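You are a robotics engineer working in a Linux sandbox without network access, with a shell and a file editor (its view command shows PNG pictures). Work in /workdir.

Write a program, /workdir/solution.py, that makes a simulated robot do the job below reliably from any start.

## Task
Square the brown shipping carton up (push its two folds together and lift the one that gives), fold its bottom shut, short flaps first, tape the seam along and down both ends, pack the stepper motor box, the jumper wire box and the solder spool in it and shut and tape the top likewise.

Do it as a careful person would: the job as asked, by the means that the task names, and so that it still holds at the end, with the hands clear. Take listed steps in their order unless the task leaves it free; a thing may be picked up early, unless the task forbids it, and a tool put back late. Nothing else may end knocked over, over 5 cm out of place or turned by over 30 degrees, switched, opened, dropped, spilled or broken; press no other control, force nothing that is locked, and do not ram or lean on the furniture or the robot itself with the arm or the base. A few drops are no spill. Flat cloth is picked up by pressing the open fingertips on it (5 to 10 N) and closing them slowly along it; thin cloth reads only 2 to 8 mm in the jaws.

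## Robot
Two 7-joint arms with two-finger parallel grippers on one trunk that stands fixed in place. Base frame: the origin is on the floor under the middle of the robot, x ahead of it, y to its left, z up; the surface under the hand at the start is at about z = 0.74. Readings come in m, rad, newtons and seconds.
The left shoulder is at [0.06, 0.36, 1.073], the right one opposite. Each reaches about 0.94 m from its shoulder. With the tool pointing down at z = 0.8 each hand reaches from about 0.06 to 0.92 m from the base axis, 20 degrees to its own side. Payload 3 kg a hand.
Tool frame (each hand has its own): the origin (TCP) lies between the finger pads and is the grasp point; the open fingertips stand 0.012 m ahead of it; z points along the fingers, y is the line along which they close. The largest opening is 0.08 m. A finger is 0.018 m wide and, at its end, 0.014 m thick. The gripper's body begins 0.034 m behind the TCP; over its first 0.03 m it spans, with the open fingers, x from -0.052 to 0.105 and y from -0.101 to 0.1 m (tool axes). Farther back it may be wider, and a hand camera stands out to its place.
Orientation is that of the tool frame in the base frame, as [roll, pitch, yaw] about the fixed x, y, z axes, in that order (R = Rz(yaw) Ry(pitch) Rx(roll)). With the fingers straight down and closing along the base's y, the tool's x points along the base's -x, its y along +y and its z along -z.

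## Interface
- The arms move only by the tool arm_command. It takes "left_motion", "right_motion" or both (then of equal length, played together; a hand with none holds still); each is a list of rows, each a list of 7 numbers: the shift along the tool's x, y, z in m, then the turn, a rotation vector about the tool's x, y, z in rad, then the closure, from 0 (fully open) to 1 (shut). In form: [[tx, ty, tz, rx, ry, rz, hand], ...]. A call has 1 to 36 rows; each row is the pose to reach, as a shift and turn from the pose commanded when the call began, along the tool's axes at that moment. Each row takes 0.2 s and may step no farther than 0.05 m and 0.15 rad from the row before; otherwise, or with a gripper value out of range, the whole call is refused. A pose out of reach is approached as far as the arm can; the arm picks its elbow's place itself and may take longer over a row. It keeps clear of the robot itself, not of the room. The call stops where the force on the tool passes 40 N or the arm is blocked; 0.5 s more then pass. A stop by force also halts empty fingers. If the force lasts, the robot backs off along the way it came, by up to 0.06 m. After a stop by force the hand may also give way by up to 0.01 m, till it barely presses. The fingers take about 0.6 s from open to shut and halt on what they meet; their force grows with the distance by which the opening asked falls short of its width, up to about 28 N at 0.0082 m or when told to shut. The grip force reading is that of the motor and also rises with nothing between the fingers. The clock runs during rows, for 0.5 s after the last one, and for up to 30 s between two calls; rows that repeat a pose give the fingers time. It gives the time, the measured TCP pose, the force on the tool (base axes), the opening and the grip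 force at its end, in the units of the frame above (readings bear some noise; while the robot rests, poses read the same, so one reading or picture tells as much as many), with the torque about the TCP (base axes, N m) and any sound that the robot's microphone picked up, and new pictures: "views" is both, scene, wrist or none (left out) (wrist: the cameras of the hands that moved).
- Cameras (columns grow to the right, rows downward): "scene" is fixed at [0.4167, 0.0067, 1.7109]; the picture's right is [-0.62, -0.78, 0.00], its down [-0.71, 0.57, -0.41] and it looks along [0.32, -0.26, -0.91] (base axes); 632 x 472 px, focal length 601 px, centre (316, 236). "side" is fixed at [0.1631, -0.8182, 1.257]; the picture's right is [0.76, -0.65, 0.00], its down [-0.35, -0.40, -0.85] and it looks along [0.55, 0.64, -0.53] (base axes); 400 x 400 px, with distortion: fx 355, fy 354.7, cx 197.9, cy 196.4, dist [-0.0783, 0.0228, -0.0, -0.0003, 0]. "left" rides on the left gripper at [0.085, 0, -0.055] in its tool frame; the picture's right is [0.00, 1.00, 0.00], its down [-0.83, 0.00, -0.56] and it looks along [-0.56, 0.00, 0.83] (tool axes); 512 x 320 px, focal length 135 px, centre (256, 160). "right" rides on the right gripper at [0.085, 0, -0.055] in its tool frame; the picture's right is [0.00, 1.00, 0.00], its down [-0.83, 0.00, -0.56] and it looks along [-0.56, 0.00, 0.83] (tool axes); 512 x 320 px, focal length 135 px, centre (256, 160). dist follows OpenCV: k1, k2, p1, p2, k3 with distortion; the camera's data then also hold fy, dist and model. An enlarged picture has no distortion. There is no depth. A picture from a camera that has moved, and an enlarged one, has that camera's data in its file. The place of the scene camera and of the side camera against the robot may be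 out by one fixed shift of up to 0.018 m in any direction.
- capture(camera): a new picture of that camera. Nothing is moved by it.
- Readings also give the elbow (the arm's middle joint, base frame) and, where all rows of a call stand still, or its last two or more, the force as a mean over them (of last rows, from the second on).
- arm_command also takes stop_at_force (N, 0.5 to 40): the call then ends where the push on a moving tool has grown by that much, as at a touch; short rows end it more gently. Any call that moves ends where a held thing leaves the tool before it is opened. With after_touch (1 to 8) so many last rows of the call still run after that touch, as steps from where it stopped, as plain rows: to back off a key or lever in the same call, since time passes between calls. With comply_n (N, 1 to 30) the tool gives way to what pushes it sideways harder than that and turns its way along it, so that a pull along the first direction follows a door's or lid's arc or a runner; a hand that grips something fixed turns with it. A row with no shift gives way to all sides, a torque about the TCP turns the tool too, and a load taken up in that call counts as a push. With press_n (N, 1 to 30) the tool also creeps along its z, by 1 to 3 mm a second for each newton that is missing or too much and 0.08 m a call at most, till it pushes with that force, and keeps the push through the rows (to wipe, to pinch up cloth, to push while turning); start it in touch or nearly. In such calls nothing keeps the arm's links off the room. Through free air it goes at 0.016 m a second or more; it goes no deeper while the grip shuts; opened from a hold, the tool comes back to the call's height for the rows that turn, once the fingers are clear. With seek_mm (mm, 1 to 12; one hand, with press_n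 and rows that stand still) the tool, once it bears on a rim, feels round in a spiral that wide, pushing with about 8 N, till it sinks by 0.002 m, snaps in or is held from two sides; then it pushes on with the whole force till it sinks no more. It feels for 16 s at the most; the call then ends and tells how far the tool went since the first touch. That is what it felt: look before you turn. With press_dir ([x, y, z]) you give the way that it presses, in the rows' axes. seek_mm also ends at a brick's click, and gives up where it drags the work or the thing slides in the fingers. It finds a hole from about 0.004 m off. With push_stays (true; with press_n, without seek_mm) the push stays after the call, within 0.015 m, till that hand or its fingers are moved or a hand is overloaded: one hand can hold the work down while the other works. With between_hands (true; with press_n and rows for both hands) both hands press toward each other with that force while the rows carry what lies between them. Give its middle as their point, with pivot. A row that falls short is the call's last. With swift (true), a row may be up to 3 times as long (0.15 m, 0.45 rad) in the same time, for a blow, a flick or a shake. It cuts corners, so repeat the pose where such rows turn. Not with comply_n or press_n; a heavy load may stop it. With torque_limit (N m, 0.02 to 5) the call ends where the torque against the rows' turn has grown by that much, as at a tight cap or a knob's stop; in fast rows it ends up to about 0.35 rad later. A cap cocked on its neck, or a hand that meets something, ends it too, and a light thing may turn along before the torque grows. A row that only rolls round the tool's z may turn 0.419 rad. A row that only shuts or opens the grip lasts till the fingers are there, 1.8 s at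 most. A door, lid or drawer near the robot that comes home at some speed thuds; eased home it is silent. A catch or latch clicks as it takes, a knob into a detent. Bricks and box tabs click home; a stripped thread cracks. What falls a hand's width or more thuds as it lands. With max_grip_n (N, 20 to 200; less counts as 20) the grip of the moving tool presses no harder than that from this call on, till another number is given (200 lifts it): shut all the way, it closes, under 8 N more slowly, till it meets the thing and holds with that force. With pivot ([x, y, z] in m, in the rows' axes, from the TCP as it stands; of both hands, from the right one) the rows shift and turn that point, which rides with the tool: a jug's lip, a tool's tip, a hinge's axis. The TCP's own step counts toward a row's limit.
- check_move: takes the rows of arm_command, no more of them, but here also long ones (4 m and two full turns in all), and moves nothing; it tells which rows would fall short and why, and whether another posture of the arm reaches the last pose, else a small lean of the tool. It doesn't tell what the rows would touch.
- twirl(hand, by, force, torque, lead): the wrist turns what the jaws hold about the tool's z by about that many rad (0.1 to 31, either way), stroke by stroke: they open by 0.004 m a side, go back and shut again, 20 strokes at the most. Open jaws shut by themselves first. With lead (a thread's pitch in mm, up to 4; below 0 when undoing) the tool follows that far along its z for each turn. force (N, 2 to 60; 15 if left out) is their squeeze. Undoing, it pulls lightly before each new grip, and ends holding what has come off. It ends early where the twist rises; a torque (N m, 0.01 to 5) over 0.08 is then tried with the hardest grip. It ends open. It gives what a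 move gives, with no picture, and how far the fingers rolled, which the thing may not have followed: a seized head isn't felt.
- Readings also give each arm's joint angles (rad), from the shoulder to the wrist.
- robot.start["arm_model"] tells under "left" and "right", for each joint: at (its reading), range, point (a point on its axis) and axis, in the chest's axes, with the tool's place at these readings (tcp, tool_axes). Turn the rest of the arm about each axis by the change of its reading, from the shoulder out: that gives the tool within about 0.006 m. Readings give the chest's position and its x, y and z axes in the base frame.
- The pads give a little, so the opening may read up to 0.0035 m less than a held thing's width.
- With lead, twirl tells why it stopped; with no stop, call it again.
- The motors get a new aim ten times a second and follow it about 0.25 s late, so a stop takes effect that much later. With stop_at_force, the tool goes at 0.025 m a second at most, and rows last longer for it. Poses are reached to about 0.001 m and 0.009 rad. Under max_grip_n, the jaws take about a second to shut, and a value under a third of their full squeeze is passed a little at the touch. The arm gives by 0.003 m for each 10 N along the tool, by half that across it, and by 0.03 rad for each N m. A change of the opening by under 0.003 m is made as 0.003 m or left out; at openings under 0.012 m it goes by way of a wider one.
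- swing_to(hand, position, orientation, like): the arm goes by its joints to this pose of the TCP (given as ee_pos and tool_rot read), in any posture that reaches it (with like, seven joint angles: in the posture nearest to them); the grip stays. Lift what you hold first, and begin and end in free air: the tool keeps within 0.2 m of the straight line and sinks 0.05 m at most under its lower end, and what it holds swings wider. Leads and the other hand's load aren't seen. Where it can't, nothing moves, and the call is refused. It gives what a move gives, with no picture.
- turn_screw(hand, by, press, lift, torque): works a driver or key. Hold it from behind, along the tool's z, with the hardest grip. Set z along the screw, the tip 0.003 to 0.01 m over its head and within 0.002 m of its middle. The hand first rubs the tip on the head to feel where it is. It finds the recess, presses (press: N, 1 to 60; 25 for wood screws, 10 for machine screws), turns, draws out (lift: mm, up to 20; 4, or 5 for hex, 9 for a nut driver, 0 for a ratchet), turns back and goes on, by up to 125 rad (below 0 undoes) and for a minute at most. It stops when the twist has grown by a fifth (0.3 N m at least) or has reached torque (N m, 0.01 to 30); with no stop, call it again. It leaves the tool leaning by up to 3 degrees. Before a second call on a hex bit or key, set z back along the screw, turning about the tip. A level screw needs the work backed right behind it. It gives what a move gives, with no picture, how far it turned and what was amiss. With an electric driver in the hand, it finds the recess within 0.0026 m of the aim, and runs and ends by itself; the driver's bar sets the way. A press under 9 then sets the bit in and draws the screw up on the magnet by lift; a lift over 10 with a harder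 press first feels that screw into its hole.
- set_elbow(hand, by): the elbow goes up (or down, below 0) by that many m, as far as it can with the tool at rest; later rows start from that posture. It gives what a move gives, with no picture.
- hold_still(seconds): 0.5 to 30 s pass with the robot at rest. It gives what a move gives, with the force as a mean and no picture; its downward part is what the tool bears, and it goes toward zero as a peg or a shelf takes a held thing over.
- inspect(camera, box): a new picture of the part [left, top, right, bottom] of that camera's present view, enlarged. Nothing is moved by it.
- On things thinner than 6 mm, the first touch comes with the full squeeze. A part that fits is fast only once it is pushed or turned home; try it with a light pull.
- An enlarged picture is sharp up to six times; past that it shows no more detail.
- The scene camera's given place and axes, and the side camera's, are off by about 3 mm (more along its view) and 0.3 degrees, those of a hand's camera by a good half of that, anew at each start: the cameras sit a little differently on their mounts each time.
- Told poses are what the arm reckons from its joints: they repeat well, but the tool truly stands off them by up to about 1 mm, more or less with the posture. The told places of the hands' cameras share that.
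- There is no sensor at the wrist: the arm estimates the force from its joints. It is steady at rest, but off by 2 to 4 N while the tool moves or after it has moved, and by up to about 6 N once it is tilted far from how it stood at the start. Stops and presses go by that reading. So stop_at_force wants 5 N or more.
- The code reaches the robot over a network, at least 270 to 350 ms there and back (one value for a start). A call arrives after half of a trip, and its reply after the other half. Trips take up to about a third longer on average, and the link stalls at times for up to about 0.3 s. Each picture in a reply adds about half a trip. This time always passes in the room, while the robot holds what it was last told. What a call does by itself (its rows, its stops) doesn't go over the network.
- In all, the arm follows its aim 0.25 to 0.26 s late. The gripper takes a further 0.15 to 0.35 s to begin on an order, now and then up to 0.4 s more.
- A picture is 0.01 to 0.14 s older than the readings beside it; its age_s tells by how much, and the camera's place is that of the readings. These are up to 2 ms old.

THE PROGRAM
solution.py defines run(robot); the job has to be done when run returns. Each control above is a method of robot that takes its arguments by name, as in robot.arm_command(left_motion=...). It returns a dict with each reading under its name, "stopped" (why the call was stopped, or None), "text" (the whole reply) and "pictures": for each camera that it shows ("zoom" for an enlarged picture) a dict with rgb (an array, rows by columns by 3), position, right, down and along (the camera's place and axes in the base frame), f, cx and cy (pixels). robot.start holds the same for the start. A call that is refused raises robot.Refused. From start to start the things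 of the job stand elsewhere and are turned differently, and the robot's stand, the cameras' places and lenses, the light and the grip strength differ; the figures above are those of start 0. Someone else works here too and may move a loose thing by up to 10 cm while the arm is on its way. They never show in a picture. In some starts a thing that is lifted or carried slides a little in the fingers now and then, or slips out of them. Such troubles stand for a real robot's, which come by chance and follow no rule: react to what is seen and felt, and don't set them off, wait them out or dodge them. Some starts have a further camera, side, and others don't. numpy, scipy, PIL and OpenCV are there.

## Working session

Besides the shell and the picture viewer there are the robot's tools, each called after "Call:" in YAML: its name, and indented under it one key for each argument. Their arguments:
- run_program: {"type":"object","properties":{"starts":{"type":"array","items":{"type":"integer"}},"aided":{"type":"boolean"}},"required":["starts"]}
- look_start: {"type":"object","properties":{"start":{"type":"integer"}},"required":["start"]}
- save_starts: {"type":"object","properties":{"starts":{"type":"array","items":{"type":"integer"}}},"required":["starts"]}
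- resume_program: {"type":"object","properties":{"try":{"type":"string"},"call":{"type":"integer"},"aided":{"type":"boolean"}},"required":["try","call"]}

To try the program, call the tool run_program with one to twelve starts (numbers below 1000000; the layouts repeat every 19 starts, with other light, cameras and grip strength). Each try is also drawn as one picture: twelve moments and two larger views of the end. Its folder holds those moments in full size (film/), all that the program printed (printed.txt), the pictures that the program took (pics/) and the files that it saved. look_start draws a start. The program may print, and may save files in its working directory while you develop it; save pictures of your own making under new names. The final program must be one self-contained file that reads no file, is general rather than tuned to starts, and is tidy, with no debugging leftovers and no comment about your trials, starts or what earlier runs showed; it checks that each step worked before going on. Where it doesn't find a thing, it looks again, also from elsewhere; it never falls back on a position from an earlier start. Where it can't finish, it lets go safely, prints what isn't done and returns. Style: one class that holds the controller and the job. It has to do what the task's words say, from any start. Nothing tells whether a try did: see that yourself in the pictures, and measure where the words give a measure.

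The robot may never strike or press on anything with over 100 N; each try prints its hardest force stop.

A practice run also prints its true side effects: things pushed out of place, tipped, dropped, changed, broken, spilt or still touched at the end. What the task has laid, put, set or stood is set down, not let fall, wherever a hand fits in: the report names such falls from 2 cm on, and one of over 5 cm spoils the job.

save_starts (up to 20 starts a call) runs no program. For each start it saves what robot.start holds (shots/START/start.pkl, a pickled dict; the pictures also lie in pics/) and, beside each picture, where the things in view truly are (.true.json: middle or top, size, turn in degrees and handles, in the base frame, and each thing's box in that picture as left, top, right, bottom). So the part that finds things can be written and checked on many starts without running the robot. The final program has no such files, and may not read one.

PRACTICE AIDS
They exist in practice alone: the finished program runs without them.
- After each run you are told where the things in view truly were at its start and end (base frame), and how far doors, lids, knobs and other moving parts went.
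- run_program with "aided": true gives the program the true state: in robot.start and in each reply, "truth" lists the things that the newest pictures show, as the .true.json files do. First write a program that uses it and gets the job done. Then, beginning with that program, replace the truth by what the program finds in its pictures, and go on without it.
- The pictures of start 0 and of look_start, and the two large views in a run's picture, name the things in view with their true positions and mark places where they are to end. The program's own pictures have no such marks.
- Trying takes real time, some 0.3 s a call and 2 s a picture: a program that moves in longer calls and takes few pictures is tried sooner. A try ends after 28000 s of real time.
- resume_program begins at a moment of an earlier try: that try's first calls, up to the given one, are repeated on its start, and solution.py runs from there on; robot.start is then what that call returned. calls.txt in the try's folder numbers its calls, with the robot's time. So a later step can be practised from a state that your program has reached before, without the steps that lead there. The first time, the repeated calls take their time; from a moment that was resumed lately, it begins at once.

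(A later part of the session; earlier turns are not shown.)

```bash
cd /workdir; cat src/0_head.py src/1_control.py
```

```text
"""Square up a flat shipping carton, tape its bottom, pack three things in it and tape its top."""
from itertools import product

import cv2
import numpy as np
from scipy.optimize import least_squares
from scipy.spatial.transform import Rotation

X, Y, Z = np.eye(3)
TABLE = 0.74
SIDES = {'left': 1, 'right': -1}

# The carton, measured between the middles of its walls (m).
LENGTH, WIDTH, HEIGHT, FLAP, CARD = 0.223, 0.153, 0.101, 0.075, 0.003
FLAT_LENGTH, FLAT_WIDTH = 0.37, 0.25
RIM_BOTTOM_UP, RIM_UPRIGHT = TABLE + 0.177, TABLE + 0.103      # height of the long flaps' creases

# The tape gun lying on its side: origin in the handle's middle, x towards the roller.
GUN_GRIP = np.array([0.055, 0.0, 0.0])
GUN_ROLL = np.array([0.125, 0.029, 0.0])
GUN_ROLLER = np.array([0.235, -0.0305, 0.0])
GUN_HEIGHT, ROLLER_RADIUS, TAPE_TAIL = 0.029, 0.012, 0.058

# The things to pack: size along the jaws, between them and upwards; the turn that leaves them alike.
JUMPER, SPOOL, STEPPER = 'jumper wire box', 'solder spool', 'stepper motor box'
SIZES = {JUMPER: (0.105, 0.048, 0.030), SPOOL: (0.054, 0.054, 0.030), STEPPER: (0.050, 0.056, 0.048)}
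SYMMETRY = {JUMPER: 180, SPOOL: 15, STEPPER: 90}
# They are stacked in the carton's middle, the only part that a hand can reach down into:
# place across the carton, height of what they stand on, lean of the hand.
STACK = {JUMPER: (0.008, 0.0035, 25), SPOOL: (0.034, 0.0335, 27), STEPPER: (-0.027, 0.0335, 4)}
GRIP_DEPTH, CARRY_HEIGHT = 0.006, TABLE + 0.245

# The hand, and where both arms work well together.
TIP, FINGER_WIDTH, FINGER_THICKNESS, OPENING = 0.012, 0.018, 0.014, 0.08
HAND = np.array([(0, side * y, z, radius) for side in (1, -1) for y, z, radius in (     # as balls, in its own axes
    (0.047, 0.004, 0.01), (0.053, -0.016, 0.013), (0.088, -0.048, 0.015),
    (0.075, -0.062, 0.029), (0.045, -0.062, 0.029), (0.015, -0.062, 0.029))]
    + [(-0.038, 0, -0.06, 0.016), (0.087, 0.02, -0.055, 0.022), (0.087, -0.02, -0.055, 0.022)]
    + [(0, 0, z, 0.05) for z in (-0.12, -0.16, -0.2, -0.24)])
SHOULDER, ARM, WRIST, WRIST_OFFSET = np.array([0.06, 0.36, 1.073]), 0.719, 0.207, 0.088
STIFFNESS = 2700.0                                              # N per m that the arm gives
FLAT_PLACE = np.array([0.56, -0.085, TABLE])
STATION, STATION_YAW = np.array([0.58, -0.04, TABLE]), 22.0
OPEN_CARTON = STATION, STATION_YAW, (0.23, 0.28, 0.175)
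BACKDROP_X, BACKDROP_Y = 0.8, 0.15                              # the instruction card leans beyond this corner
HOME = {'left': np.array([0.45, 0.25, 1.08]), 'right': np.array([0.45, -0.33, 1.08])}
POSTURE = {'left': [-0.1, -0.45, -0.1, 2.5, 0.0, 1.1, -0.2], 'right': [0.0, -0.5, 0.05, 2.5, 0.0, 1.1, 0.05]}


def unit(vector):
    return np.asarray(vector, float) / np.linalg.norm(vector)


def rot(axis, degrees):
    return cv2.Rodrigues(unit(axis) * np.radians(degrees))[0]


def sin(degrees):
    return np.sin(np.radians(degrees))


def cos(degrees):
    return np.cos(np.radians(degrees))


def wrap(degrees, period=360.0):
    """The same angle, within half a period of zero."""
    return (degrees + period / 2) % period - period / 2


def frame(z, x):
    """The tool's axes with the fingers along z and the camera towards x."""
    z = unit(z)
    x = unit(x - z * np.dot(x, z))
    return np.column_stack([x, np.cross(z, x), z])


def down(yaw, lean=0.0):
    """Fingers down; at yaw 0 the camera is on the robot's side. A lean raises the camera."""
    return rot(Z, yaw) @ frame(-Z, -X) @ rot(Y, lean)


def touching(point, normal, axes, closure):
    """Where the TCP is when the foremost fingertip corner touches a face at this point."""
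    half = OPENING * (1 - closure) / 2 + FINGER_THICKNESS
    x, y = -(axes.T @ normal)[:2]
    corner = [FINGER_WIDTH / 2 * np.clip(x / 0.1, -1, 1), half * np.clip(y / 0.1, -1, 1), TIP]
    return point - axes @ corner


def spare_reach(hand, tcp, axes):
    """By how much the arm could stretch further than it has to for this pose."""
    wrist = tcp - axes[:, 2] * WRIST - SHOULDER * [1, SIDES[hand], 1]
    axial = wrist @ axes[:, 2]
    return ARM - np.hypot(np.linalg.norm(wrist - np.multiply.outer(axial, axes[:, 2]), axis=-1) - WRIST_OFFSET, axial)


def hand_yaw(hand, yaw):
    """The same yaw, counted within the range over which this wrist turns."""
    middle = -70 * SIDES[hand]
    return middle + wrap(yaw - middle)


def distance(points, box):
    """From points to a box that stands on the table: (place, yaw, (length, width, height))."""
    place, yaw, size = box
    outside = abs((points - place) @ rot(Z, yaw)) - np.array(size) * [0.5, 0.5, 1]
    return np.linalg.norm(np.maximum(outside, 0), axis=-1) + np.minimum(outside.max(axis=-1), 0)


def outline(places, yaw, size):
    """Points on the footprint of a thing at each of these places."""
    return places[..., None, :] + np.array(list(product((-0.5, 0, 0.5), (-0.5, 0, 0.5), [0]))) * size @ rot(Z, -yaw)


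def grip_height(name):
    return Z * (SIZES[name][2] - GRIP_DEPTH)


def hand_clearance(tcp, axes, boxes):
    balls = np.asarray(tcp)[..., None, :] + HAND[:, :3] @ axes.T
    return np.min([distance(balls, box) - HAND[:, 3] for box in boxes], axis=(0, -1))


def paced(speed, *pairs):
    """Waypoints of both hands, to be reached at this speed."""
    return [[(*pose, None, None)[:3] + (speed,) for pose in pair] for pair in pairs]


class CartonPacker:
    """Controller and job. A waypoint is (position, axes, closure, speed); None or nothing keeps a part."""

    def __init__(self, robot):
        self.robot = robot
        self.reading = robot.start
        self.aim = {hand: self.pose(hand) for hand in SIDES}
        self.closure = {hand: 1 - self.gap(hand) / OPENING for hand in SIDES}
        self.heard = ''
        self.items, self.flat_lane = {}, []

    # ------------------------------------------------------------------ controller

    def call(self, control, **arguments):
        reply = getattr(self.robot, control)(**arguments)
        if 'left_ee_pos' in reply:
            self.reading = reply
        self.heard += ''.join(line for line in reply['text'].split('\n') if line.startswith('heard'))
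        return reply

    def pose(self, hand):
        angles = self.reading[hand + '_tool_rot']
        return np.array(self.reading[hand + '_ee_pos']), Rotation.from_euler('xyz', angles).as_matrix()

    def gap(self, hand):
        return self.reading[hand + '_finger_gap']

    def force(self, hand):
        return np.array(self.reading[hand + '_force'])

    def rows(self, paths, speed, turn):
        """Cuts the hands' paths into rows of equal timing."""
        now = {hand: (*self.aim[hand], self.closure[hand]) for hand in paths}
        rows = {hand: [] for hand in paths}
        for index in range(max(map(len, paths.values()))):
            steps, goals = 1, {}
            for hand, path in paths.items():
                given = (*path[min(index, len(path) - 1)], None, None, None)
                goal = tuple(old if new is None else new for old, new in zip(now[hand], given))
                twist = Rotation.from_matrix(now[hand][1].T @ goal[1]).as_rotvec()
                length = np.linalg.norm(goal[0] - now[hand][0]) / min(0.2 * (given[3] or speed), 0.049)
                steps = max(steps, int(np.ceil(max(length, np.linalg.norm(twist) / min(0.2 * turn, 0.148)) - 0.001)))
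                goals[hand] = goal, twist
            for hand, (goal, twist) in goals.items():
                position, axes, _ = now[hand]
                for part in np.arange(1, steps + 1) / steps:
                    turned = axes @ Rotation.from_rotvec(twist * part).as_matrix()
                    rows[hand].append((position + (goal[0] - position) * part, turned, goal[2]))
                now[hand] = goal
        return rows

    def move(self, left=None, right=None, speed=0.24, turn=0.74, may_stop=False, **options):
        """Moves through waypoints. Tells whether it got there; a stop raises unless may_stop."""
        paths = {hand: path if isinstance(path, list) else [path]
                 for hand, path in (('left', left), ('right', right)) if path is not None}
        rows = self.rows(paths, speed, turn)
        for first in range(0, max(map(len, rows.values())), 36):
            motions = {}
            for hand in paths:
                origin, base = self.aim[hand]
                motions[hand + '_motion'] = [
                    np.r_[base.T @ (position - origin), Rotation.from_matrix(base.T @ axes).as_rotvec(),
                          np.clip(closure, 0, 1)].tolist() for position, axes, closure in rows[hand][first:first + 36]]
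            reply = self.call('arm_command', **motions, **options)
            trouble = reply['stopped'] or ('out of reach' in reply['text'] and 'a pose is out of reach')
            for hand in paths:
                position, axes, self.closure[hand] = rows[hand][first:first + 36][-1]
                self.aim[hand] = self.pose(hand) if trouble else (position, axes)
            if trouble and may_stop:
                return False
            if trouble:
                raise RuntimeError(f'a move was cut short ({trouble})')
        return True

    def move_both(self, pairs, **options):
        return self.move([pair[0] for pair in pairs], [pair[1] for pair in pairs], **options)

    def move_hand(self, hand, path, **options):
        return self.move(**{hand: path}, **options)

    def shifted(self, hand, shift):
        return (self.aim[hand][0] + shift,)

    def grip(self, hand, closure, **options):
        self.move_hand(hand, [(None, None, closure)] * 2, **options)

    def swing(self, hand, position, axes, like):
        angles = Rotation.from_matrix(axes).as_euler('xyz')
        reply = self.call('swing_to', hand=hand, position=position.tolist(), orientation=angles.tolist(), like=like)
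        self.aim[hand] = self.pose(hand) if reply['stopped'] else (position, axes)
        if reply['stopped']:
            raise RuntimeError(f'a swing was cut short ({reply["stopped"]})')

    def go_home(self, *hands):
        """Takes hands that are in free air back beside the work, in the arms' usual posture."""
        hands = hands or tuple(SIDES)
        paths = {}
        for hand in hands:
            yaw = self.yaw(hand)
            paths[hand] = [((self.aim[hand][0] + HOME[hand]) / 2 * (X + Y) + max(self.aim[hand][0][2], 1.05) * Z,
                            down(yaw / 2)), (HOME[hand], down(0))]
        self.move(**paths)
        for hand in hands:
            self.swing(hand, HOME[hand], down(0), POSTURE[hand])

    def yaw(self, hand):
        closing = self.aim[hand][1] @ Y
        return hand_yaw(hand, np.degrees(np.arctan2(-closing[0], closing[1])))

    def turning(self, hand, position, yaw, lean=0.0, first_lean=0.0):
        """Waypoints to a pose with the fingers down, turning the way that the wrist allows."""
        start, first, last = self.aim[hand][0], self.yaw(hand), hand_yaw(hand, yaw)
        parts = np.linspace(0, 1, 2 + int(abs(last - first) / 60))[1:]
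        return [(start + (position - start) * part, down(first + (last - first) * part, first_lean + (lean - first_lean) * part))
                for part in parts]
```

```bash
cd /workdir; cat src/3_steps.py src/4_items.py
```

```text
    # ------------------------------------------------------------------ the flat carton

    def drag_flat(self, centre, goal):
        """Slides the flat carton to the goal under the right hand's open fingertips."""
        press, end = centre + Z * 0.019, goal + Z * 0.019
        self.move(right=[(press + Z * 0.15, down(0), 0), (press + Z * 0.04,), (press + Z * 0.012, None, None, 0.07)])
        self.move(right=(press,), speed=0.015)
        self.move(right=[(np.array([press[0], (press[1] + end[1]) / 2, press[2]]),), (end,), (end + Z * 0.12,)], speed=0.12)

    def turn_flat(self, centre, angle):
        """Turns the flat carton and slides it to its place under both hands' fingertips."""
        turn = np.clip(wrap(90 - angle), -80, 80)

        def hands(part, height):
            middle = centre + (FLAT_PLACE - centre) * part + Z * height
            line = turn * (part - 0.5)
            return [(middle + rot(Z, line) @ Y * side * 0.1, down(line - side * 90), 0.7) for side in SIDES.values()]

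        self.move_both([hands(0, 0.15), hands(0, 0.06)] + paced(0.07, hands(0, 0.031)))
        self.move_both([hands(0, 0.0195)], speed=0.015)
        self.move_both([hands(part, 0.0195) for part in np.linspace(0, 1, 2 + int(abs(turn) / 7))], speed=0.1)
        self.move_both([hands(1, 0.15)])

    def square_up(self, centre, angle):
        """Pushes the two folds together, lifts the right one and bends the creases past square."""
        u = rot(Z, angle) @ X
        across = np.cross(Z, u)
        fixed = centre + u * FLAT_LENGTH / 2
        crease = fixed - u * 0.22
        upright = frame(-Z, u), frame(-Z, -u)

        def beside(clear, height):
            return [(centre + side * u * (FLAT_LENGTH / 2 + clear) + Z * height, axes, 0.3)
                    for side, axes in zip(SIDES.values(), upright)]

        def hands(wall, push=0.0):
            give = u * push / 2400
            tilt = rot(across, np.interp(wall, [20, 45], [0, 22]))
            room = max(0, 0.019 - 0.068 * cos(wall) / sin(wall)) + max(0, wall - 112) * 0.0012
            stop = fixed + u * (0.018 + room) - give + Z * 0.003 + tilt @ (Z * TIP - u * FINGER_WIDTH / 2)
            lean = rot(across, np.interp(wall, [55, 105], [0, 35]))
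            fold = crease - u * (0.15 * cos(wall) + CARD * sin(wall)) + give + Z * (CARD + WIDTH * sin(wall))
            depth = np.interp(wall, [30, 80], [0.005, 0.017])
            return (stop, tilt @ upright[0]), (fold + lean @ (Z * (TIP - depth) - u * FINGER_WIDTH / 2), lean @ upright[1])

        self.move_both([beside(0.025, 0.15), beside(0.025, 0.04)])
        self.move_both([beside(0.025, 0.015), beside(0.007, 0.015)], speed=0.05)
        self.move_both([hands(2, 28)], speed=0.02)
        self.move_both([hands(wall, 28) for wall in range(3, 12)], speed=0.04)
        self.move_both([hands(wall, max(2, 28 * (12 / wall) ** 1.6)) for wall in range(12, 61, 2)], speed=0.05)
        self.move_both([hands(wall) for wall in (*range(63, 114, 3), *range(114, 135, 2))], speed=0.08)
        self.call('hold_still', seconds=2)
        self.move(right=[(hands(wall)[1][0] + Z * 0.0006 * (134 - wall),) for wall in range(134, 85, -4)], speed=0.1)
        self.move(left=self.shifted('left', u * 0.04 + Z * 0.2) + (upright[0],),
                  right=self.shifted('right', Z * 0.04 - u * 0.09) + (upright[1],))

    # ------------------------------------------------------------------ turning the carton

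    def roll_over(self, centre, yaw, half, hold, goal, last_yaw, swing, lean):
        """Takes the carton between both hands and rolls it a quarter turn away from the robot.

        half is half its size between the hands, hold the point pressed as seen from its centre,
        goal where that centre is set down and swing the height that it needs on the way.
        """
        def hands(middle, turn, roll, clear):
            axes = rot(Z, turn) @ rot(Y, roll)
            poses = []
            for side in SIDES.values():
                tool = frame(-side * Y * cos(lean) + X * sin(lean), -X)
                tcp = touching(hold + side * Y * (half + clear), side * Y, tool, 0.55)
                poses.append((middle + axes @ tcp, axes @ tool, 0.55))
            return poses

        high = [np.r_[point[:2], TABLE + swing] for point in (centre, goal)]
        self.move_both([hands(centre + Z * 0.1, yaw, 0, 0.06), hands(centre, yaw, 0, 0.025)])
        self.move_both([hands(centre, yaw, 0, -0.004)], speed=0.04)
        self.move_both([hands(high[0], yaw, 0, -0.004)], speed=0.1)
        self.move_both([hands(high[0] + (high[1] - high[0]) * part, yaw + (last_yaw - yaw) * part, 90 * part, -0.004)
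                        for part in np.linspace(0, 1, 14)[1:]] + [hands(goal + Z * 0.012, last_yaw, 90, -0.004)], speed=0.15)
        self.move_both([hands(goal, last_yaw, 90, -0.004), hands(goal, last_yaw, 90, 0.006)], speed=0.03)
        self.move_both([hands(goal, last_yaw, 90, 0.04), hands(goal + Z * 0.1, last_yaw, 90, 0.07)])

    def swivel(self, centre, yaw, rim):
        """Pinches a long flap and slides the carton round to the station."""
        def pinch(part, height, closure):
            turn = yaw + (STATION_YAW - yaw) * part
            middle = centre + (STATION - centre) * part
            return middle - rot(Z, turn) @ Y * WIDTH / 2 + Z * (rim - TABLE + height), down(turn), closure

        self.move(right=[pinch(0, 0.14, 0.4), pinch(0, 0.058, 0.4)])
        self.grip('right', 1, max_grip_n=20)
        self.move(right=[pinch(part, 0.059, 1) for part in np.linspace(0, 1, 14)])
        self.grip('right', 0.6)
        self.move(right=pinch(1, 0.14, 0.6))

    # ------------------------------------------------------------------ flaps

    def fold_short_flaps(self, centre, yaw, rim):
        """Pushes both short flaps in, and so far down that they stay level when let go."""
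        axes = rot(Z, yaw)

        def hands(inward, height, lean=8):
            poses = []
            for side in SIDES.values():
                tool = down(yaw + 90 + side * 90, -lean)
                tips = np.array([side * (LENGTH / 2 - inward), 0, rim - TABLE - CARD + height])
                poses.append((centre + axes @ tips - tool @ Z * TIP, tool, 0.9))
            return poses

        self.move(**{hand: self.turning(hand, pose[0], yaw + 90 + SIDES[hand] * 90, -8)
                     for hand, pose in zip(SIDES, hands(-0.04, 0.14))})
        self.move_both([hands(-0.04, 0.05)])
        self.move_both([hands(-0.02, 0.05), hands(0.01, 0.045), hands(0.036, 0.035), hands(0.039, 0)], speed=0.06)
        self.move_both([hands(0.039, -0.02, 3), hands(0.032, -0.034, 0), hands(0.019, -0.036, 0)], speed=0.03)
        self.move_both([hands(0.034, -0.03, 0), hands(0.039, -0.015), hands(0.036, 0.02), hands(0.02, 0.12)], speed=0.12)

    def on_long_flaps(self, centre, yaw, rim, angle, reach, tool, face, push=0.0, closure=0.0):
        """Both hands on the outer (face 1) or inner (face -1) faces of the long flaps."""
        axes = rot(Z, yaw)
        poses = []
        for side in SIDES.values():
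            along = Z * cos(angle) - side * Y * sin(angle)
            normal = face * (side * Y * cos(angle) + Z * sin(angle))
            point = side * Y * WIDTH / 2 + Z * (rim - TABLE) + along * reach + normal * (CARD / 2 - push / STIFFNESS)
            poses.append((centre + axes @ touching(point, normal, tool(side), closure), axes @ tool(side), closure))
        return poses

    def spread_long_flaps(self, centre, yaw, rim):
        """Bends both long flaps outwards, so that a hand fits into the carton."""
        def hands(angle, reach=0.06, push=0.0):
            return self.on_long_flaps(centre, yaw, rim, angle, reach, lambda side: down(-side * 90, -20), -1, push)

        self.move_both([hands(7, 0.14), hands(13, 0.058)])
        self.move_both([hands(angle, 0.056, 5) for angle in range(0, -111, -10)], speed=0.08)
        self.move_both([hands(-70), hands(-35), hands(-25, 0.14)], speed=0.15)

    def fold_long_flaps(self, centre, yaw, rim, first):
        """Pushes both long flaps from the angle first until they lie shut."""
        def hands(angle, push=0.0):
            pitch = np.interp(angle, [60, 90], [60, 55])
            reach = np.interp(angle, [0, 30, 60, 90], [0.06, 0.055, 0.045, 0.04])
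            return self.on_long_flaps(centre, yaw, rim, angle, reach, lambda side: down(side * 90, pitch), 1, push)

        self.move_both([[(p + Z * 0.1, axes, closure) for p, axes, closure in hands(first, -130)], hands(first, -70)])
        self.move_both([hands(angle, 3) for angle in range(first, 31, 10)], speed=0.07)
        self.move_both([hands(angle, 8) for angle in range(40, 91, 10)], speed=0.06)
        self.move_both([hands(90, -130), [(p + Z * 0.1,) for p, _, _ in hands(10, -130)]], speed=0.15)

    def hold_flaps_shut(self, centre, yaw, rim):
        """The left hand presses both long flaps shut at the carton's near end."""
        axes = down(yaw, -8)
        tcp = touching(centre + rot(Z, yaw) @ X * -0.09 + Z * (rim - TABLE + CARD / 2), Z, axes, 0)
        self.move(left=[(tcp + Z * 0.1, axes, 0), (tcp + Z * 0.045,)])
        self.move(left=[(tcp + Z * 0.03, None, 0.2), (tcp - Z * 0.005, None, 0.3)], speed=0.04)

    # ------------------------------------------------------------------ tape

    def take_gun(self, handle, yaw):
        grip = handle + rot(Z, yaw) @ GUN_GRIP
        self.move(right=[(grip + Z * 0.15, down(yaw), 0.2), (grip + Z * 0.03,)])
        self.move(right=(grip,), speed=0.06)
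        self.grip('right', 1, max_grip_n=200)
        self.move(right=[(grip + Z * 0.02, None, None, 0.05), (grip + Z * 0.06, None, None, 0.12), (grip + Z * 0.2,)])

    def put_gun_back(self, handle, yaw):
        grip = handle + rot(Z, yaw) @ GUN_GRIP
        self.move(right=[(grip + Z * 0.2, down(yaw)), (grip + Z * 0.09,)])
        self.move(right=[(grip + Z * 0.015, None, None, 0.06), (grip, None, None, 0.025)])
        self.grip('right', 0.3)
        self.move(right=(grip + Z * 0.15,))

    def run_tape(self, centre, yaw, rim, slant):
        """Rolls tape up the far wall, along the seam and down the near wall, and cuts it there."""
        axes = rot(Z, yaw)
        top = centre + Z * (rim - TABLE + CARD / 2)
        end, radius, sag = (LENGTH + CARD) / 2, ROLLER_RADIUS, 0.0

        def gun(along, height, tilt, aside=0.0):
            held = axes @ np.column_stack([-Z, X, -Y]) @ rot(Z, tilt)
            roller = top + axes @ np.array([along, aside, height + sag])
            return roller + held @ (GUN_GRIP - GUN_ROLLER), held @ down(0) @ rot(Y, -slant)

        self.move(right=[gun(0, 0.05, 0, -0.25), gun(end + 0.035, 0.03, 0), gun(end + 0.03, -TAPE_TAIL, 0)])
        weight = self.force('right')[2]
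        self.move(right=[gun(end + 0.002, -TAPE_TAIL, 0), gun(end + 0.002, -0.015, 6), gun(end + 0.002, 0.004, 14),
                         gun(end, radius, 18), gun(end - 0.022, radius, 20), gun(end - 0.022, radius - 0.002, 20)], speed=0.03)
        sag = np.clip((self.force('right')[2] - weight - 7) / STIFFNESS, -0.003, 0.004)
        self.move(right=gun(end - 0.022, radius - 0.002, 20), speed=0.02)
        steady = axes @ down(-90, -35)
        edge = touching(top + axes @ np.array([0.02, WIDTH / 2 - 0.015, 0]), Z, steady, 0)
        self.move(left=[self.shifted('left', Z * 0.04 - axes @ X * 0.02), (top + axes @ np.array([-0.1, 0.14, 0.08]),),
                        (edge + axes @ Y * 0.06 + Z * 0.05, steady, 0), (edge + Z * 0.012,)])
        self.move(left=(edge - Z * 0.006,), speed=0.03)
        self.move(right=[gun(0.03, 0.008, 28), gun(0.04 - end, 0.007, 42), gun(-end, 0.007, 58)], speed=0.07)
        self.move(right=[gun(-end - out, height, 58) for out, height in (
            (0.008, 0.006), (0.016, 0.001), (0.016, -0.004), (0.003, -0.011), (0.002, -TAPE_TAIL))], speed=0.03)
        self.move(right=gun(-end - 0.006, -TAPE_TAIL, 38), turn=0.3)
        self.move(right=[gun(-end - 0.04, -TAPE_TAIL, 38) + (None, 0.06), gun(-end - 0.04, 0.03, 30), gun(0, 0.05, 0, -0.25)])
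        self.move(left=[(edge + Z * 0.02,), (edge + axes @ Y * 0.06 + Z * 0.1,)])

    # ------------------------------------------------------------------ the things to pack

    def things_besides(self, name):
        return [(*self.items[other], SIZES[other]) for other in self.items if other != name]

    @staticmethod
    def ease(hand, tcp, yaw, lean, boxes):
        """How much room the hand has in this pose, up to a comfortable amount; negative if it has none."""
        axes = down(yaw, lean)
        balls = tcp[..., None, :] + HAND[:, :3] @ axes.T
        depth = np.where(balls[..., 1] - HAND[:, 3] < BACKDROP_Y, balls[..., 0] + HAND[:, 3] - (balls[..., 2] - TABLE) / 2, 0)
        free_to = np.maximum(BACKDROP_X, np.where(tcp[..., 1] < BACKDROP_Y + 0.02, tcp[..., 0] + 0.045, 0))
        wrist = (150 - abs(wrap(yaw + 70 * SIDES[hand]))) / 1000
        return np.minimum.reduce([spare_reach(hand, tcp, axes) - 0.008, 2 * hand_clearance(tcp, axes, boxes) - 0.004,
                                  free_to - depth.max(axis=-1), np.full_like(free_to, min(wrist, 0.025))])

    def best_grasp(self, name, boxes, leans):
        """The left hand's easiest (yaw, lean) on a thing, or None."""
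        place, yaw = self.items[name]
        merit, *grasp = max((self.ease('left', place + grip_height(name), yaw + turn, lean, boxes)
                             - abs(wrap(yaw + turn + 60)) / 1e5 - lean / 1e4 + 0.003 * (lean == STACK[name][2]), yaw + turn, lean)
                            for turn, lean in product(range(0, 360, SYMMETRY[name]), leans))
        return grasp if self.ease('left', place + grip_height(name), *grasp, boxes) > 0 else None

    def room_aside(self, name, places, yaw):
        """How far a thing at these places is from where the carton is turned about and worked on."""
        points = outline(places, yaw, SIZES[name])
        lanes = [(np.array([0.52, 0, TABLE]), 0, (0.33, 1, 0.1)), *self.flat_lane]
        turning = np.linalg.norm(points - FLAT_PLACE, axis=-1) - np.hypot(FLAT_LENGTH, FLAT_WIDTH) / 2
        return np.min([turning] + [distance(points, lane) for lane in lanes], axis=(0, -1))

    def best_spot(self, name, boxes, lean, aside):
        """A free (place, yaw) where a thing can be set down with this lean and be taken up for packing."""
        places = np.array([(x, y, TABLE) for x in np.arange(0.5, 0.88, 0.01) for y in np.arange(-0.1, 0.22, 0.01)
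                           if x < BACKDROP_X - 0.025 or y > BACKDROP_Y + 0.03])
        tcp, best = places + grip_height(name), (-np.inf, None, None)
        for yaw in range(-210, 61, 15):
            room = np.min([distance(outline(places, yaw, SIZES[name]), box) for box in boxes], axis=(0, -1))
            ease = np.minimum.reduce([self.ease('left', tcp, yaw, lean, boxes), room - 0.008,
                                      self.ease('left', tcp, yaw, STACK[name][2], self.things_besides(name) + [OPEN_CARTON])])
            if aside:
                ease = np.minimum(ease, self.room_aside(name, places, yaw) - 0.006)
            merit = np.where(ease > 0, np.minimum(ease, 0.012) + (places[:, 1] + aside * places[:, 0]) / 20, -np.inf)
            best = max(best, (merit.max(), merit.argmax(), yaw), key=lambda spot: spot[0])
        return None if best[1] is None else (places[best[1]], best[2])

    def slide_nearer(self, name, boxes):
        """Draws a thing that can't be gripped where it lies to an easier place, under one hand's fingertips."""
        place, yaw = self.items[name]
        shifts = np.array([rot(Z, way) @ X * length for way in range(0, 360, 15) for length in (0.04, 0.07, 0.1)])
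        shifts = shifts[(place + shifts)[:, 1] < max(place[1], 0.21) + 0.001]
        tracks = place + shifts[:, None] * np.array([0.25, 0.5, 0.75, 1])[:, None]
        room = np.min([distance(outline(tracks, yaw, SIZES[name]), box) for box in boxes], axis=(0, 2, 3))
        gain = np.max([self.ease('left', place + shifts + grip_height(name), yaw + turn, lean, boxes)
                       for turn, lean in product(range(0, 360, SYMMETRY[name]), (0, 25))], axis=0)
        shift = shifts[np.argmax(np.minimum(room, 0.005) * 20 + gain - np.linalg.norm(shifts, axis=1) / 50)]
        point = place + unit(shift) * 0.012 + Z * SIZES[name][2]
        ease, hand, turn, lean = max(
            (self.ease(hand, point + Z * TIP + np.outer([0, 1], shift), turn, lean, boxes).min() - lean / 1e4, hand, turn, lean)
            for hand, turn, lean in product(SIDES, range(0, 360, 15), (0, 20, 35)))
        if ease < -0.012:
            raise RuntimeError(f'the {name} is out of reach')
        press = touching(point, Z, down(turn, lean), 0.85) - Z * 0.003
        self.move_hand(hand, self.turning(hand, press + Z * 0.2, turn, lean) + [(press + Z * 0.06, None, 0.85)])
        self.move_hand(hand, [(press + Z * 0.012, None, None, 0.07), (press, None, None, 0.015),
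                              (press + shift, None, None, 0.05), (press + shift + Z * 0.2,)])
        self.go_home(hand)

    def take_item(self, name, yaw, lean, offset=0.0):
        """Grips a thing, offset towards the camera's side, and lifts it a little. Tells whether it holds it."""
        tcp = self.items[name][0] + grip_height(name) + down(yaw) @ X * offset
        self.move(left=[(tcp + Z * 0.03, down(yaw, lean), 0), (tcp, None, None, 0.06)])
        self.grip('left', 1, max_grip_n=20)
        return self.gap('left') > 0.04 and self.carry([(tcp + Z * 0.02, None, None, 0.05)])

    def carry(self, path):
        """Moves the left hand. Tells whether the thing is still in it."""
        return self.move(left=path, may_stop=True) and self.gap('left') > 0.04

    def set_down(self, tcp):
        """Lowers the thing in the left hand until it stands, and lets go of it."""
        self.move(left=(tcp - Z * 0.003,), speed=0.02, stop_at_force=6, may_stop=True)
        self.grip('left', 0)
        self.move(left=[self.shifted('left', Z * 0.03) + (None, None, 0.08), (np.r_[tcp[:2], CARRY_HEIGHT],)])

    def shift_item(self, name, grasp, spot, boxes):
        """Carries a thing to a spot, no higher than it has to."""
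        if not self.take_item(name, *grasp):
            return
        start, end = self.items[name][0], spot[0]
        track = np.linspace(start, end, 30)
        in_line = [box[2][2] for box in boxes if distance(track, box).min() < 0.1]
        lift = grip_height(name) + Z * (max(in_line, default=0) + 0.018)
        if self.carry([(start + lift,)]) and self.carry(self.turning('left', end + lift, spot[1], grasp[1], grasp[1])
                                                        + [(end + grip_height(name) + Z * 0.012, None, None, 0.1)]):
            self.set_down(end + grip_height(name))
            self.items[name] = spot

    def lower_into(self, name, centre, yaw):
        """Carries the thing in the left hand into the carton. Tells whether it got there."""
        across, floor, lean = STACK[name]
        tcp = centre + rot(Z, yaw) @ Y * across + Z * floor + grip_height(name)
        if not (self.carry([(np.r_[self.aim['left'][0][:2], CARRY_HEIGHT],)])
                and self.carry(self.turning('left', np.r_[tcp[:2], CARRY_HEIGHT], yaw - 90, lean, lean))
                and self.carry([(tcp + Z * 0.07, None, None, 0.15), (tcp + Z * 0.025, None, None, 0.04)])):
            return False
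        self.set_down(tcp)
        return True
```

```bash
cd /workdir; cat dev/tail.py dev/build.sh dev/last.sh; cat tmp/p1.py tmp/p2.py; cat dev/fake.py; cat dev/vis.py
```

```text
# ======================= development harness =======================
import sys, pickle, traceback
np.set_printoptions(precision=4, suppress=True, linewidth=200)
LOG = open('log.txt', 'w')
def log(*a): print(*a, file=LOG, flush=True)
A = np.array
class Dev(CartonPacker):
    def __init__(s, robot):
        s.T = {}; s.n = RESUME.get('n', 0); s.states = {}; s.pend = None
        super().__init__(robot)
        s.__dict__.update(pickle.loads(RESUME['state']) if RESUME else {})
        s.note(robot.start)
    def note(s, o):
        for t in o.get('truth', []) or []: s.T[t['name'].replace('brown shipping carton', 'c')] = dict(t, n=s.n)
    def save(s):
        s.states[s.n] = pickle.dumps({k: v for k, v in s.__dict__.items() if k not in ('robot', 'reading', 'T', 'n', 'states', 'pend')})
        if s.pend:
            tag, hs, o = s.pend; s.pend = None
            extra = [l[:120] for l in o['text'].split('\n') if l and not l.startswith(('time_s', 'left_', 'right_', 'chest', 'left joints', 'right joints', 'stops so far'))]
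            out = f"#{s.n} t{o['time_s']:.0f} {tag}"
            for h in hs:
                e = np.round((s.pose(h)[0] - s.aim[h][0]) * 1000).astype(int); q = A(o[h + '_joint angles'])
                lo, hi = A(s.robot.start.get('arm_model', LIM)[h]['range']).T if False else LIM
                m = np.minimum(q - lo, hi - q)
                out += f" |{h[0]} e{e.tolist()} F{np.round(o[h + '_force']).astype(int).tolist()}" + (f" gap{o[h + '_finger_gap'] * 1000:.1f}" if o[h + '_grasp_force'] > 5 else '') + (f" LIM q{np.round(q, 2).tolist()}" if m.min() < .15 else '')
            log(out.replace(', ', ','), *extra)
    def call(s, control, **k):
        s.save(); s.n += 1
        try: o = super().call(control, **k)
        except Exception as e:
            log('#', s.n, 'REFUSED', control, str(e)[:300]); raise
        if o.get('pictures'): s.note(o)
        if control in ('arm_command', 'swing_to'):
            tag = [f.name for f in traceback.extract_stack() if f.name not in ('call', 'move', 'move_both', 'move_hand', 'swing', 'grip', '<listcomp>', '<lambda>')][-1]
            s.pend = (tag[:12], [h for h in SIDES if h + '_motion' in k or k.get('hand') == h], o)
        return o
    def finish(s):
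        s.save(); pickle.dump(s.states, open('states.pkl', 'wb'))
    def peek(s, *cams, tag=''):
        n0 = s.n + 1
        for c in cams or ('scene',): s.call('capture', camera=c)
        new = {k: t for k, t in s.T.items() if t['n'] >= n0}
        log('   PEEK', s.n, tag, ' '.join(''.join(w[0] for w in k.split()[1:]) + ':%.0f' % t['now'] for k, t in sorted(new.items()) if 'now' in t),
            *[f"{k[:8]}:{t.get('centre', t.get('top'))} y{t.get('yaw')}" + (f" t{t['tilt']}" if t.get('tilt') else '') for k, t in new.items() if k == 'c inside' or ('I' in tag and k in SIZES) or ('G' in tag and 'tape' in k)])
        return new
    def true_flat(s):
        new = s.peek('scene')
        if 'c back wall' not in new: new.update(s.peek('right', 'left'))
        a = A(new['c back wall']['pivot']); u = unit(np.cross(A(new['c back wall']['axis']) * [1, 1, 0], Z)); a[2] = TABLE
        log('   flat', a + .185 * u, np.degrees(np.arctan2(u[1], u[0])))
        return a + 0.185 * u, np.degrees(np.arctan2(u[1], u[0]))
    def true_box(s, near, tag=''):
        t = s.peek('scene', tag=tag)['c inside']
        return A([*t['top'][:2], TABLE]), near + wrap(t['yaw'] - near, 180)
    def true_side(s):
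        new = s.peek('scene'); t = new['c inside']; a = wrap(t['yaw'] + 90, 180)
        c = A([*t['top'][:2], TABLE]) + rot(Z, a) @ A([.045, -.0765 * cos(180 - s.T['c back wall']['now']), 0])
        log('   side', c, a); return c, a
    def zoom(s, cam, p, size):
        if cam in SIDES or not hasattr(s, 'cam_' + cam):
            c = s.call('capture', camera=cam)['pictures'][cam]; setattr(s, 'cam_' + cam, dict(c, rgb=np.zeros(c['rgb'].shape[:2] + (0,))))
        c = getattr(s, 'cam_' + cam)
        d = A(p) - c['position']; z = d @ c['along']; u = c['cx'] + c['f'] * (d @ c['right']) / z; v = c['cy'] + c['f'] * (d @ c['down']) / z; r = c['f'] * size / z / 2
        H, W = c['rgb'].shape[:2]
        return s.call('inspect', camera=cam, box=[int(max(0, u - r)), int(max(0, v - r)), int(min(W, u + r)), int(min(H, v + r))])
LIM = A([[-2.86, -1.73, -2.86, 0.1, -2.86, -0.58, -3.65], [2.86, 1.73, 2.86, 3.04, 2.86, 3.12, 2.08]])
def run(robot):
    b = Dev(robot)
    try: main(b)
    except Exception: log(traceback.format_exc()[-900:])
    finally: b.finish()
#!/bin/bash
# build.sh exp.py [try call] : dev build of solution.py
cd /workdir
python3 - "$@" <<'P'
import sys,glob,pickle
s=''.join(open(f).read() for f in sorted(glob.glob('src/[0-9]_*.py')))
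R={}
if len(sys.argv)>2:
    st=pickle.load(open(glob.glob(f'runs/{sys.argv[2]}*/states.pkl')[0],'rb')); n=int(sys.argv[3]); R={'n':n,'state':st[n]}
s+=f'\n\nRESUME={R!r}\n'+open('dev/tail.py').read()+open(sys.argv[1]).read()
open('solution.py','w').write(s); compile(s,'s','exec')
P
#!/bin/bash
# last.sh [cols scale pattern]  : print log of the last run and build a montage
cd /workdir; rm -f tmp/g.png; d=$(ls -d runs/* | tail -1); echo $d; cut -c1-${W:-220} $d/log.txt; tail -1 $d/calls.txt
[ -n "$1" ] && python3 tmp/mont.py tmp/g.png $1 $2 $(ls $d/pics/*.png | grep -v /000_ | grep -E "$3")
exit 0
import sys,json,glob; sys.path.insert(0,'/workdir/dev')
import numpy as np
exec(open('src/0_head.py').read())
def layout(s):
    T={}
    for f in sorted(glob.glob(f'shots/{s}/pics/*.true.json')):
        for t in json.load(open(f))['things']: T[t['name']]=t
    it={n:(np.array([*T[n]['centre'][:2],TABLE]),T[n]['yaw']-90) for n in SIZES}
    b=T['brown shipping carton back wall']; u=np.cross(b['axis'],Z); c=np.array(b['pivot'])+.185*u; c[2]=TABLE
    return it,(c,np.degrees(np.arctan2(u[1],u[0]))),T
if __name__=='__main__':
  for s in range(19):
    it,flat,T=layout(s)
    if s==0: print({n:T[n]['size'] for n in SIZES})
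    o=f'{s:2d}'
    for n,(p,y) in it.items():
        boxes=[(*it[m],SIZES[m]) for m in it if m!=n]+[(*flat,(.37,.25,.013))]
        tcp=p+Z*(SIZES[n][2]-GRIP_DEPTH); best={}
        for h,t,l,r in product(SIDES,range(0,360,SYMMETRY[n]),(0,15,25,35),(0,-12,12)):
            if abs(wrap(y+t+70*SIDES[h]))>150: continue
            ax=down(y+t,l)@rot(X,r); a,b=spare_reach(h,tcp,ax),hand_clearance(tcp,ax,boxes)
            k=(h[0],r!=0); v=(min(a/2,b),a,b,l)
            if v>best.get(k,(-9,)): best[k]=v
        o+=f' | {n[:2]} '+' '.join(f"{k[0]}{'*' if k[1] else ''}{v[1]*1000:.0f}/{v[2]*1000:.0f}" for k,v in best.items() if k==('l',False) or best[('l',False)][0]<.008)
    print(o)
import sys,time; sys.path.insert(0,'/workdir/dev'); sys.path.insert(0,'/workdir/tmp')
from fake import *
ns=load(); globals().update({k:v for k,v in ns.items() if k[0]!='_'})
from p1 import layout
class B(CartonPacker):
    def slide_nearer(s,name,boxes):
        P=[]; mh=s.move_hand
        s.move_hand=lambda h,p,**k:(P.append((h,p)),mh(h,p,**k)); super().slide_nearer(name,boxes); del s.move_hand
        d=P[1][1][2][0]-P[1][1][1][0]; s.items[name]=(s.items[name][0]+d,s.items[name][1]); s.o+=f' slide{P[0][0][0]}{np.round(d[:2],2)}'
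for s in eval(sys.argv[1]):
    it,flat,T=layout(s); r=Fake(ns); b=B(r); b.items=it; b.o=f'{s:2d}'; t0=time.time()
    F=(*flat,(.37,.25,.013)); b.flat_lane=[(p,flat[1],F[2]) for p in np.linspace(flat[0],FLAT_PLACE,5)]
    def ready(n,carton,aside):
        for k in range(4):
            boxes=b.things_besides(n)+[carton]
            g=b.best_grasp(n,b.things_besides(n)+[OPEN_CARTON],[STACK[n][2]])
            if (b.room_aside(n,*b.items[n])>0.003 if aside else g): return g
            g=b.best_grasp(n,boxes,(0,STACK[n][2],15,25,35))
            if not g: b.slide_nearer(n,boxes); continue
            sp=b.best_spot(n,boxes,g[1],aside)
            if not sp: b.o+=' NOSPOT'; return
            b.move(left=b.turning('left',np.r_[b.items[n][0][:2],CARRY_HEIGHT],*g)); b.shift_item(n,g,sp,boxes); b.go_home('left')
            b.o+=f' {np.round(sp[0][:2],2)}{sp[1]}/{g[1]}'
        b.o+=' FAIL'
    for n in(JUMPER,STEPPER,SPOOL): b.o+=' |'+n[:2]; ready(n,F,True)
    b.o+=' || '
    for n in STACK:
        b.o+=' '+n[:2]; g=ready(n,OPEN_CARTON,False)
        if g: b.move(left=b.turning('left',np.r_[b.items[n][0][:2],CARRY_HEIGHT],*g)); b.take_item(n,*g); b.lower_into(n,STATION,22); b.go_home('left')
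        del b.items[n]
    print(b.o,f'm{r.m["left"][0]:.2f} j{r.m["left"][1]}')
"""kinematic stand-in for offline reach / clearance checks"""
import sys; sys.path.insert(0,'/workdir/dev')
import numpy as np, glob, warnings; warnings.simplefilter('ignore')
from scipy.spatial.transform import Rotation as Rot
from kin import Arm
ARM={h:Arm(h) for h in('left','right')}
np.set_printoptions(precision=2,suppress=True,linewidth=200)
SG=np.sign(ARM['right'].fk([0,0,0,2,0,1,0])[3][5][1])
def spheres(h,q):
    t,R,P,A=ARM[h].fk(q); S=[]
    for a in np.linspace(0,1,5): S.append((P[3]*(1-a)+P[5]*a,0.062))
    S.append((P[5]+A[5]*0.075*SG,0.055)); S.append((P[5]+A[5]*0.04*SG,0.055))
    for z in(-.25,-.21,-.16,-.12): S.append((t+R@[0,0,z],0.048))
    for y in(-.075,-.04,0,.04,.075): S.append((t+R@[0,y,-.062],0.028))
    S.append((t+R@[.085,0,-.055],0.022)); S.append((t+R@[-.04,0,-.06],0.015))
    return np.array([s[0] for s in S]),np.array([s[1] for s in S])
class Fake:
    class Refused(Exception): pass
    def __init__(s,ns):
        s.q={};s.aim={}
        for h in ARM:
            s.aim[h]=(ns['HOME'][h],ns['down'](0)); s.q[h]=ARM[h].ik(*s.aim[h],ns['POSTURE'][h])[0]
        s.start=s.reply(); s.reset(); s.time=0
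    def reset(s): s.m={h:[9,None,None] for h in ARM}; s.d=9; s.leaf=9; s.low={h:(9,None) for h in ARM}; s.t0=getattr(s,'time',0)
    def report(s,tag):
        print(f"{tag:10s} t{s.time-s.t0:3.0f} gap{s.d:.3f} leaf{s.leaf:.3f}",*[f"| {h[0]} m{s.m[h][0]:.2f} j{s.m[h][1]} low{s.low[h][0]:.3f}"+(f" q{s.m[h][2]}" if s.m[h][0]<0.3 else '') for h in ARM if s.m[h][0]<9]); s.reset()
    def reply(s):
        o={'text':'','stopped':None}
        for h in ARM: o.update({h+'_ee_pos':s.aim[h][0],h+'_tool_rot':Rot.from_matrix(s.aim[h][1]).as_euler('xyz'),h+'_finger_gap':.05,h+'_force':[0,0,0],h+'_joint angles':s.q[h]})
        return o
    def goto(s,h,p,R,q=None):
        a=ARM[h]; q,e,m=a.ik(p,R,s.q[h] if q is None else q,it=10 if q is None else 60,k=0.05); s.q[h]=q
        m=m if e<2e-3 else -e
        if m<s.m[h][0]: s.m[h]=[m,1+int(np.argmin(np.minimum(q-a.lim[:,0],a.lim[:,1]-q))),q]
        C,r=spheres(h,q); z=(C[:11,2]-r[:11]); s.low[h]=min(s.low[h],(z.min(),0)); s.leaf=min(s.leaf,((0.80+0.5*(np.minimum(C[:,2],1.005)-0.74)-C[:,0])*0.89-r+np.maximum(0,C[:,2]-1.03)).min())
    def arm_command(s,left_motion=None,right_motion=None,**k):
        M={h:m for h,m in(('left',left_motion),('right',right_motion)) if m}
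        n=len(next(iter(M.values()))); s.time+=n*.2+.85
        for i in range(n):
            for h,m in M.items():
                p,R=s.aim[h]; P=(p+R@m[i][:3],R@Rot.from_rotvec(m[i][3:6]).as_matrix()); s.goto(h,*P)
                if i==n-1: s.aim[h]=P
            (a,ra),(b,rb)=spheres('left',s.q['left']),spheres('right',s.q['right'])
            s.d=min(s.d,(np.linalg.norm(a[:,None]-b,axis=2)-ra[:,None]-rb).min())
        return s.reply()
    def swing_to(s,hand,position,orientation,like=None):
        s.aim[hand]=(np.array(position),Rot.from_euler('xyz',orientation).as_matrix()); s.goto(hand,*s.aim[hand],like); s.time+=1.5; return s.reply()
    def hold_still(s,seconds): s.time+=seconds; return s.reply()
def load():
    ns={}; exec(''.join(open(f).read() for f in sorted(glob.glob('/workdir/src/[0-9]_*.py'))),ns); return ns
import numpy as np, json, cv2
from PIL import Image
def load(f):
    c=json.load(open(f.replace('.png','.json')))
    for k in('position','right','down','along'): c[k]=np.array(c[k])
    c['rgb']=np.array(Image.open(f).convert('RGB')); return c
def proj(c,P):
    d=np.asarray(P)-c['position']; z=d@c['along']; x=d@c['right']/z; y=d@c['down']/z
    if 'dist' in c:
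        k1,k2,p1,p2,k3=c['dist']; r=x*x+y*y; k=1+k1*r+k2*r*r+k3*r**3
        x,y=x*k+2*p1*x*y+p2*(r+2*x*x),y*k+p1*(r+2*y*y)+2*p2*x*y
    return np.stack([c['cx']+c['f']*x,c['cy']+c.get('fy',c['f'])*y],-1)
def back(c,u,v,z):
    d=c['along']+c['right']*(u-c['cx'])/c['f']+c['down']*(v-c['cy'])/c['f']
    return c['position']+d*(z-c['position'][2])/d[2]
def ortho(c,o,ex,ey,w,h,res):
    U,V=np.meshgrid(np.arange(w),np.arange(h))
    P=np.asarray(o)+U[...,None]*res*np.asarray(ex)+V[...,None]*res*np.asarray(ey)
    q=proj(c,P).astype(np.float32)-0.5
    return cv2.remap(c['rgb'],q[...,0],q[...,1],cv2.INTER_LINEAR)
```

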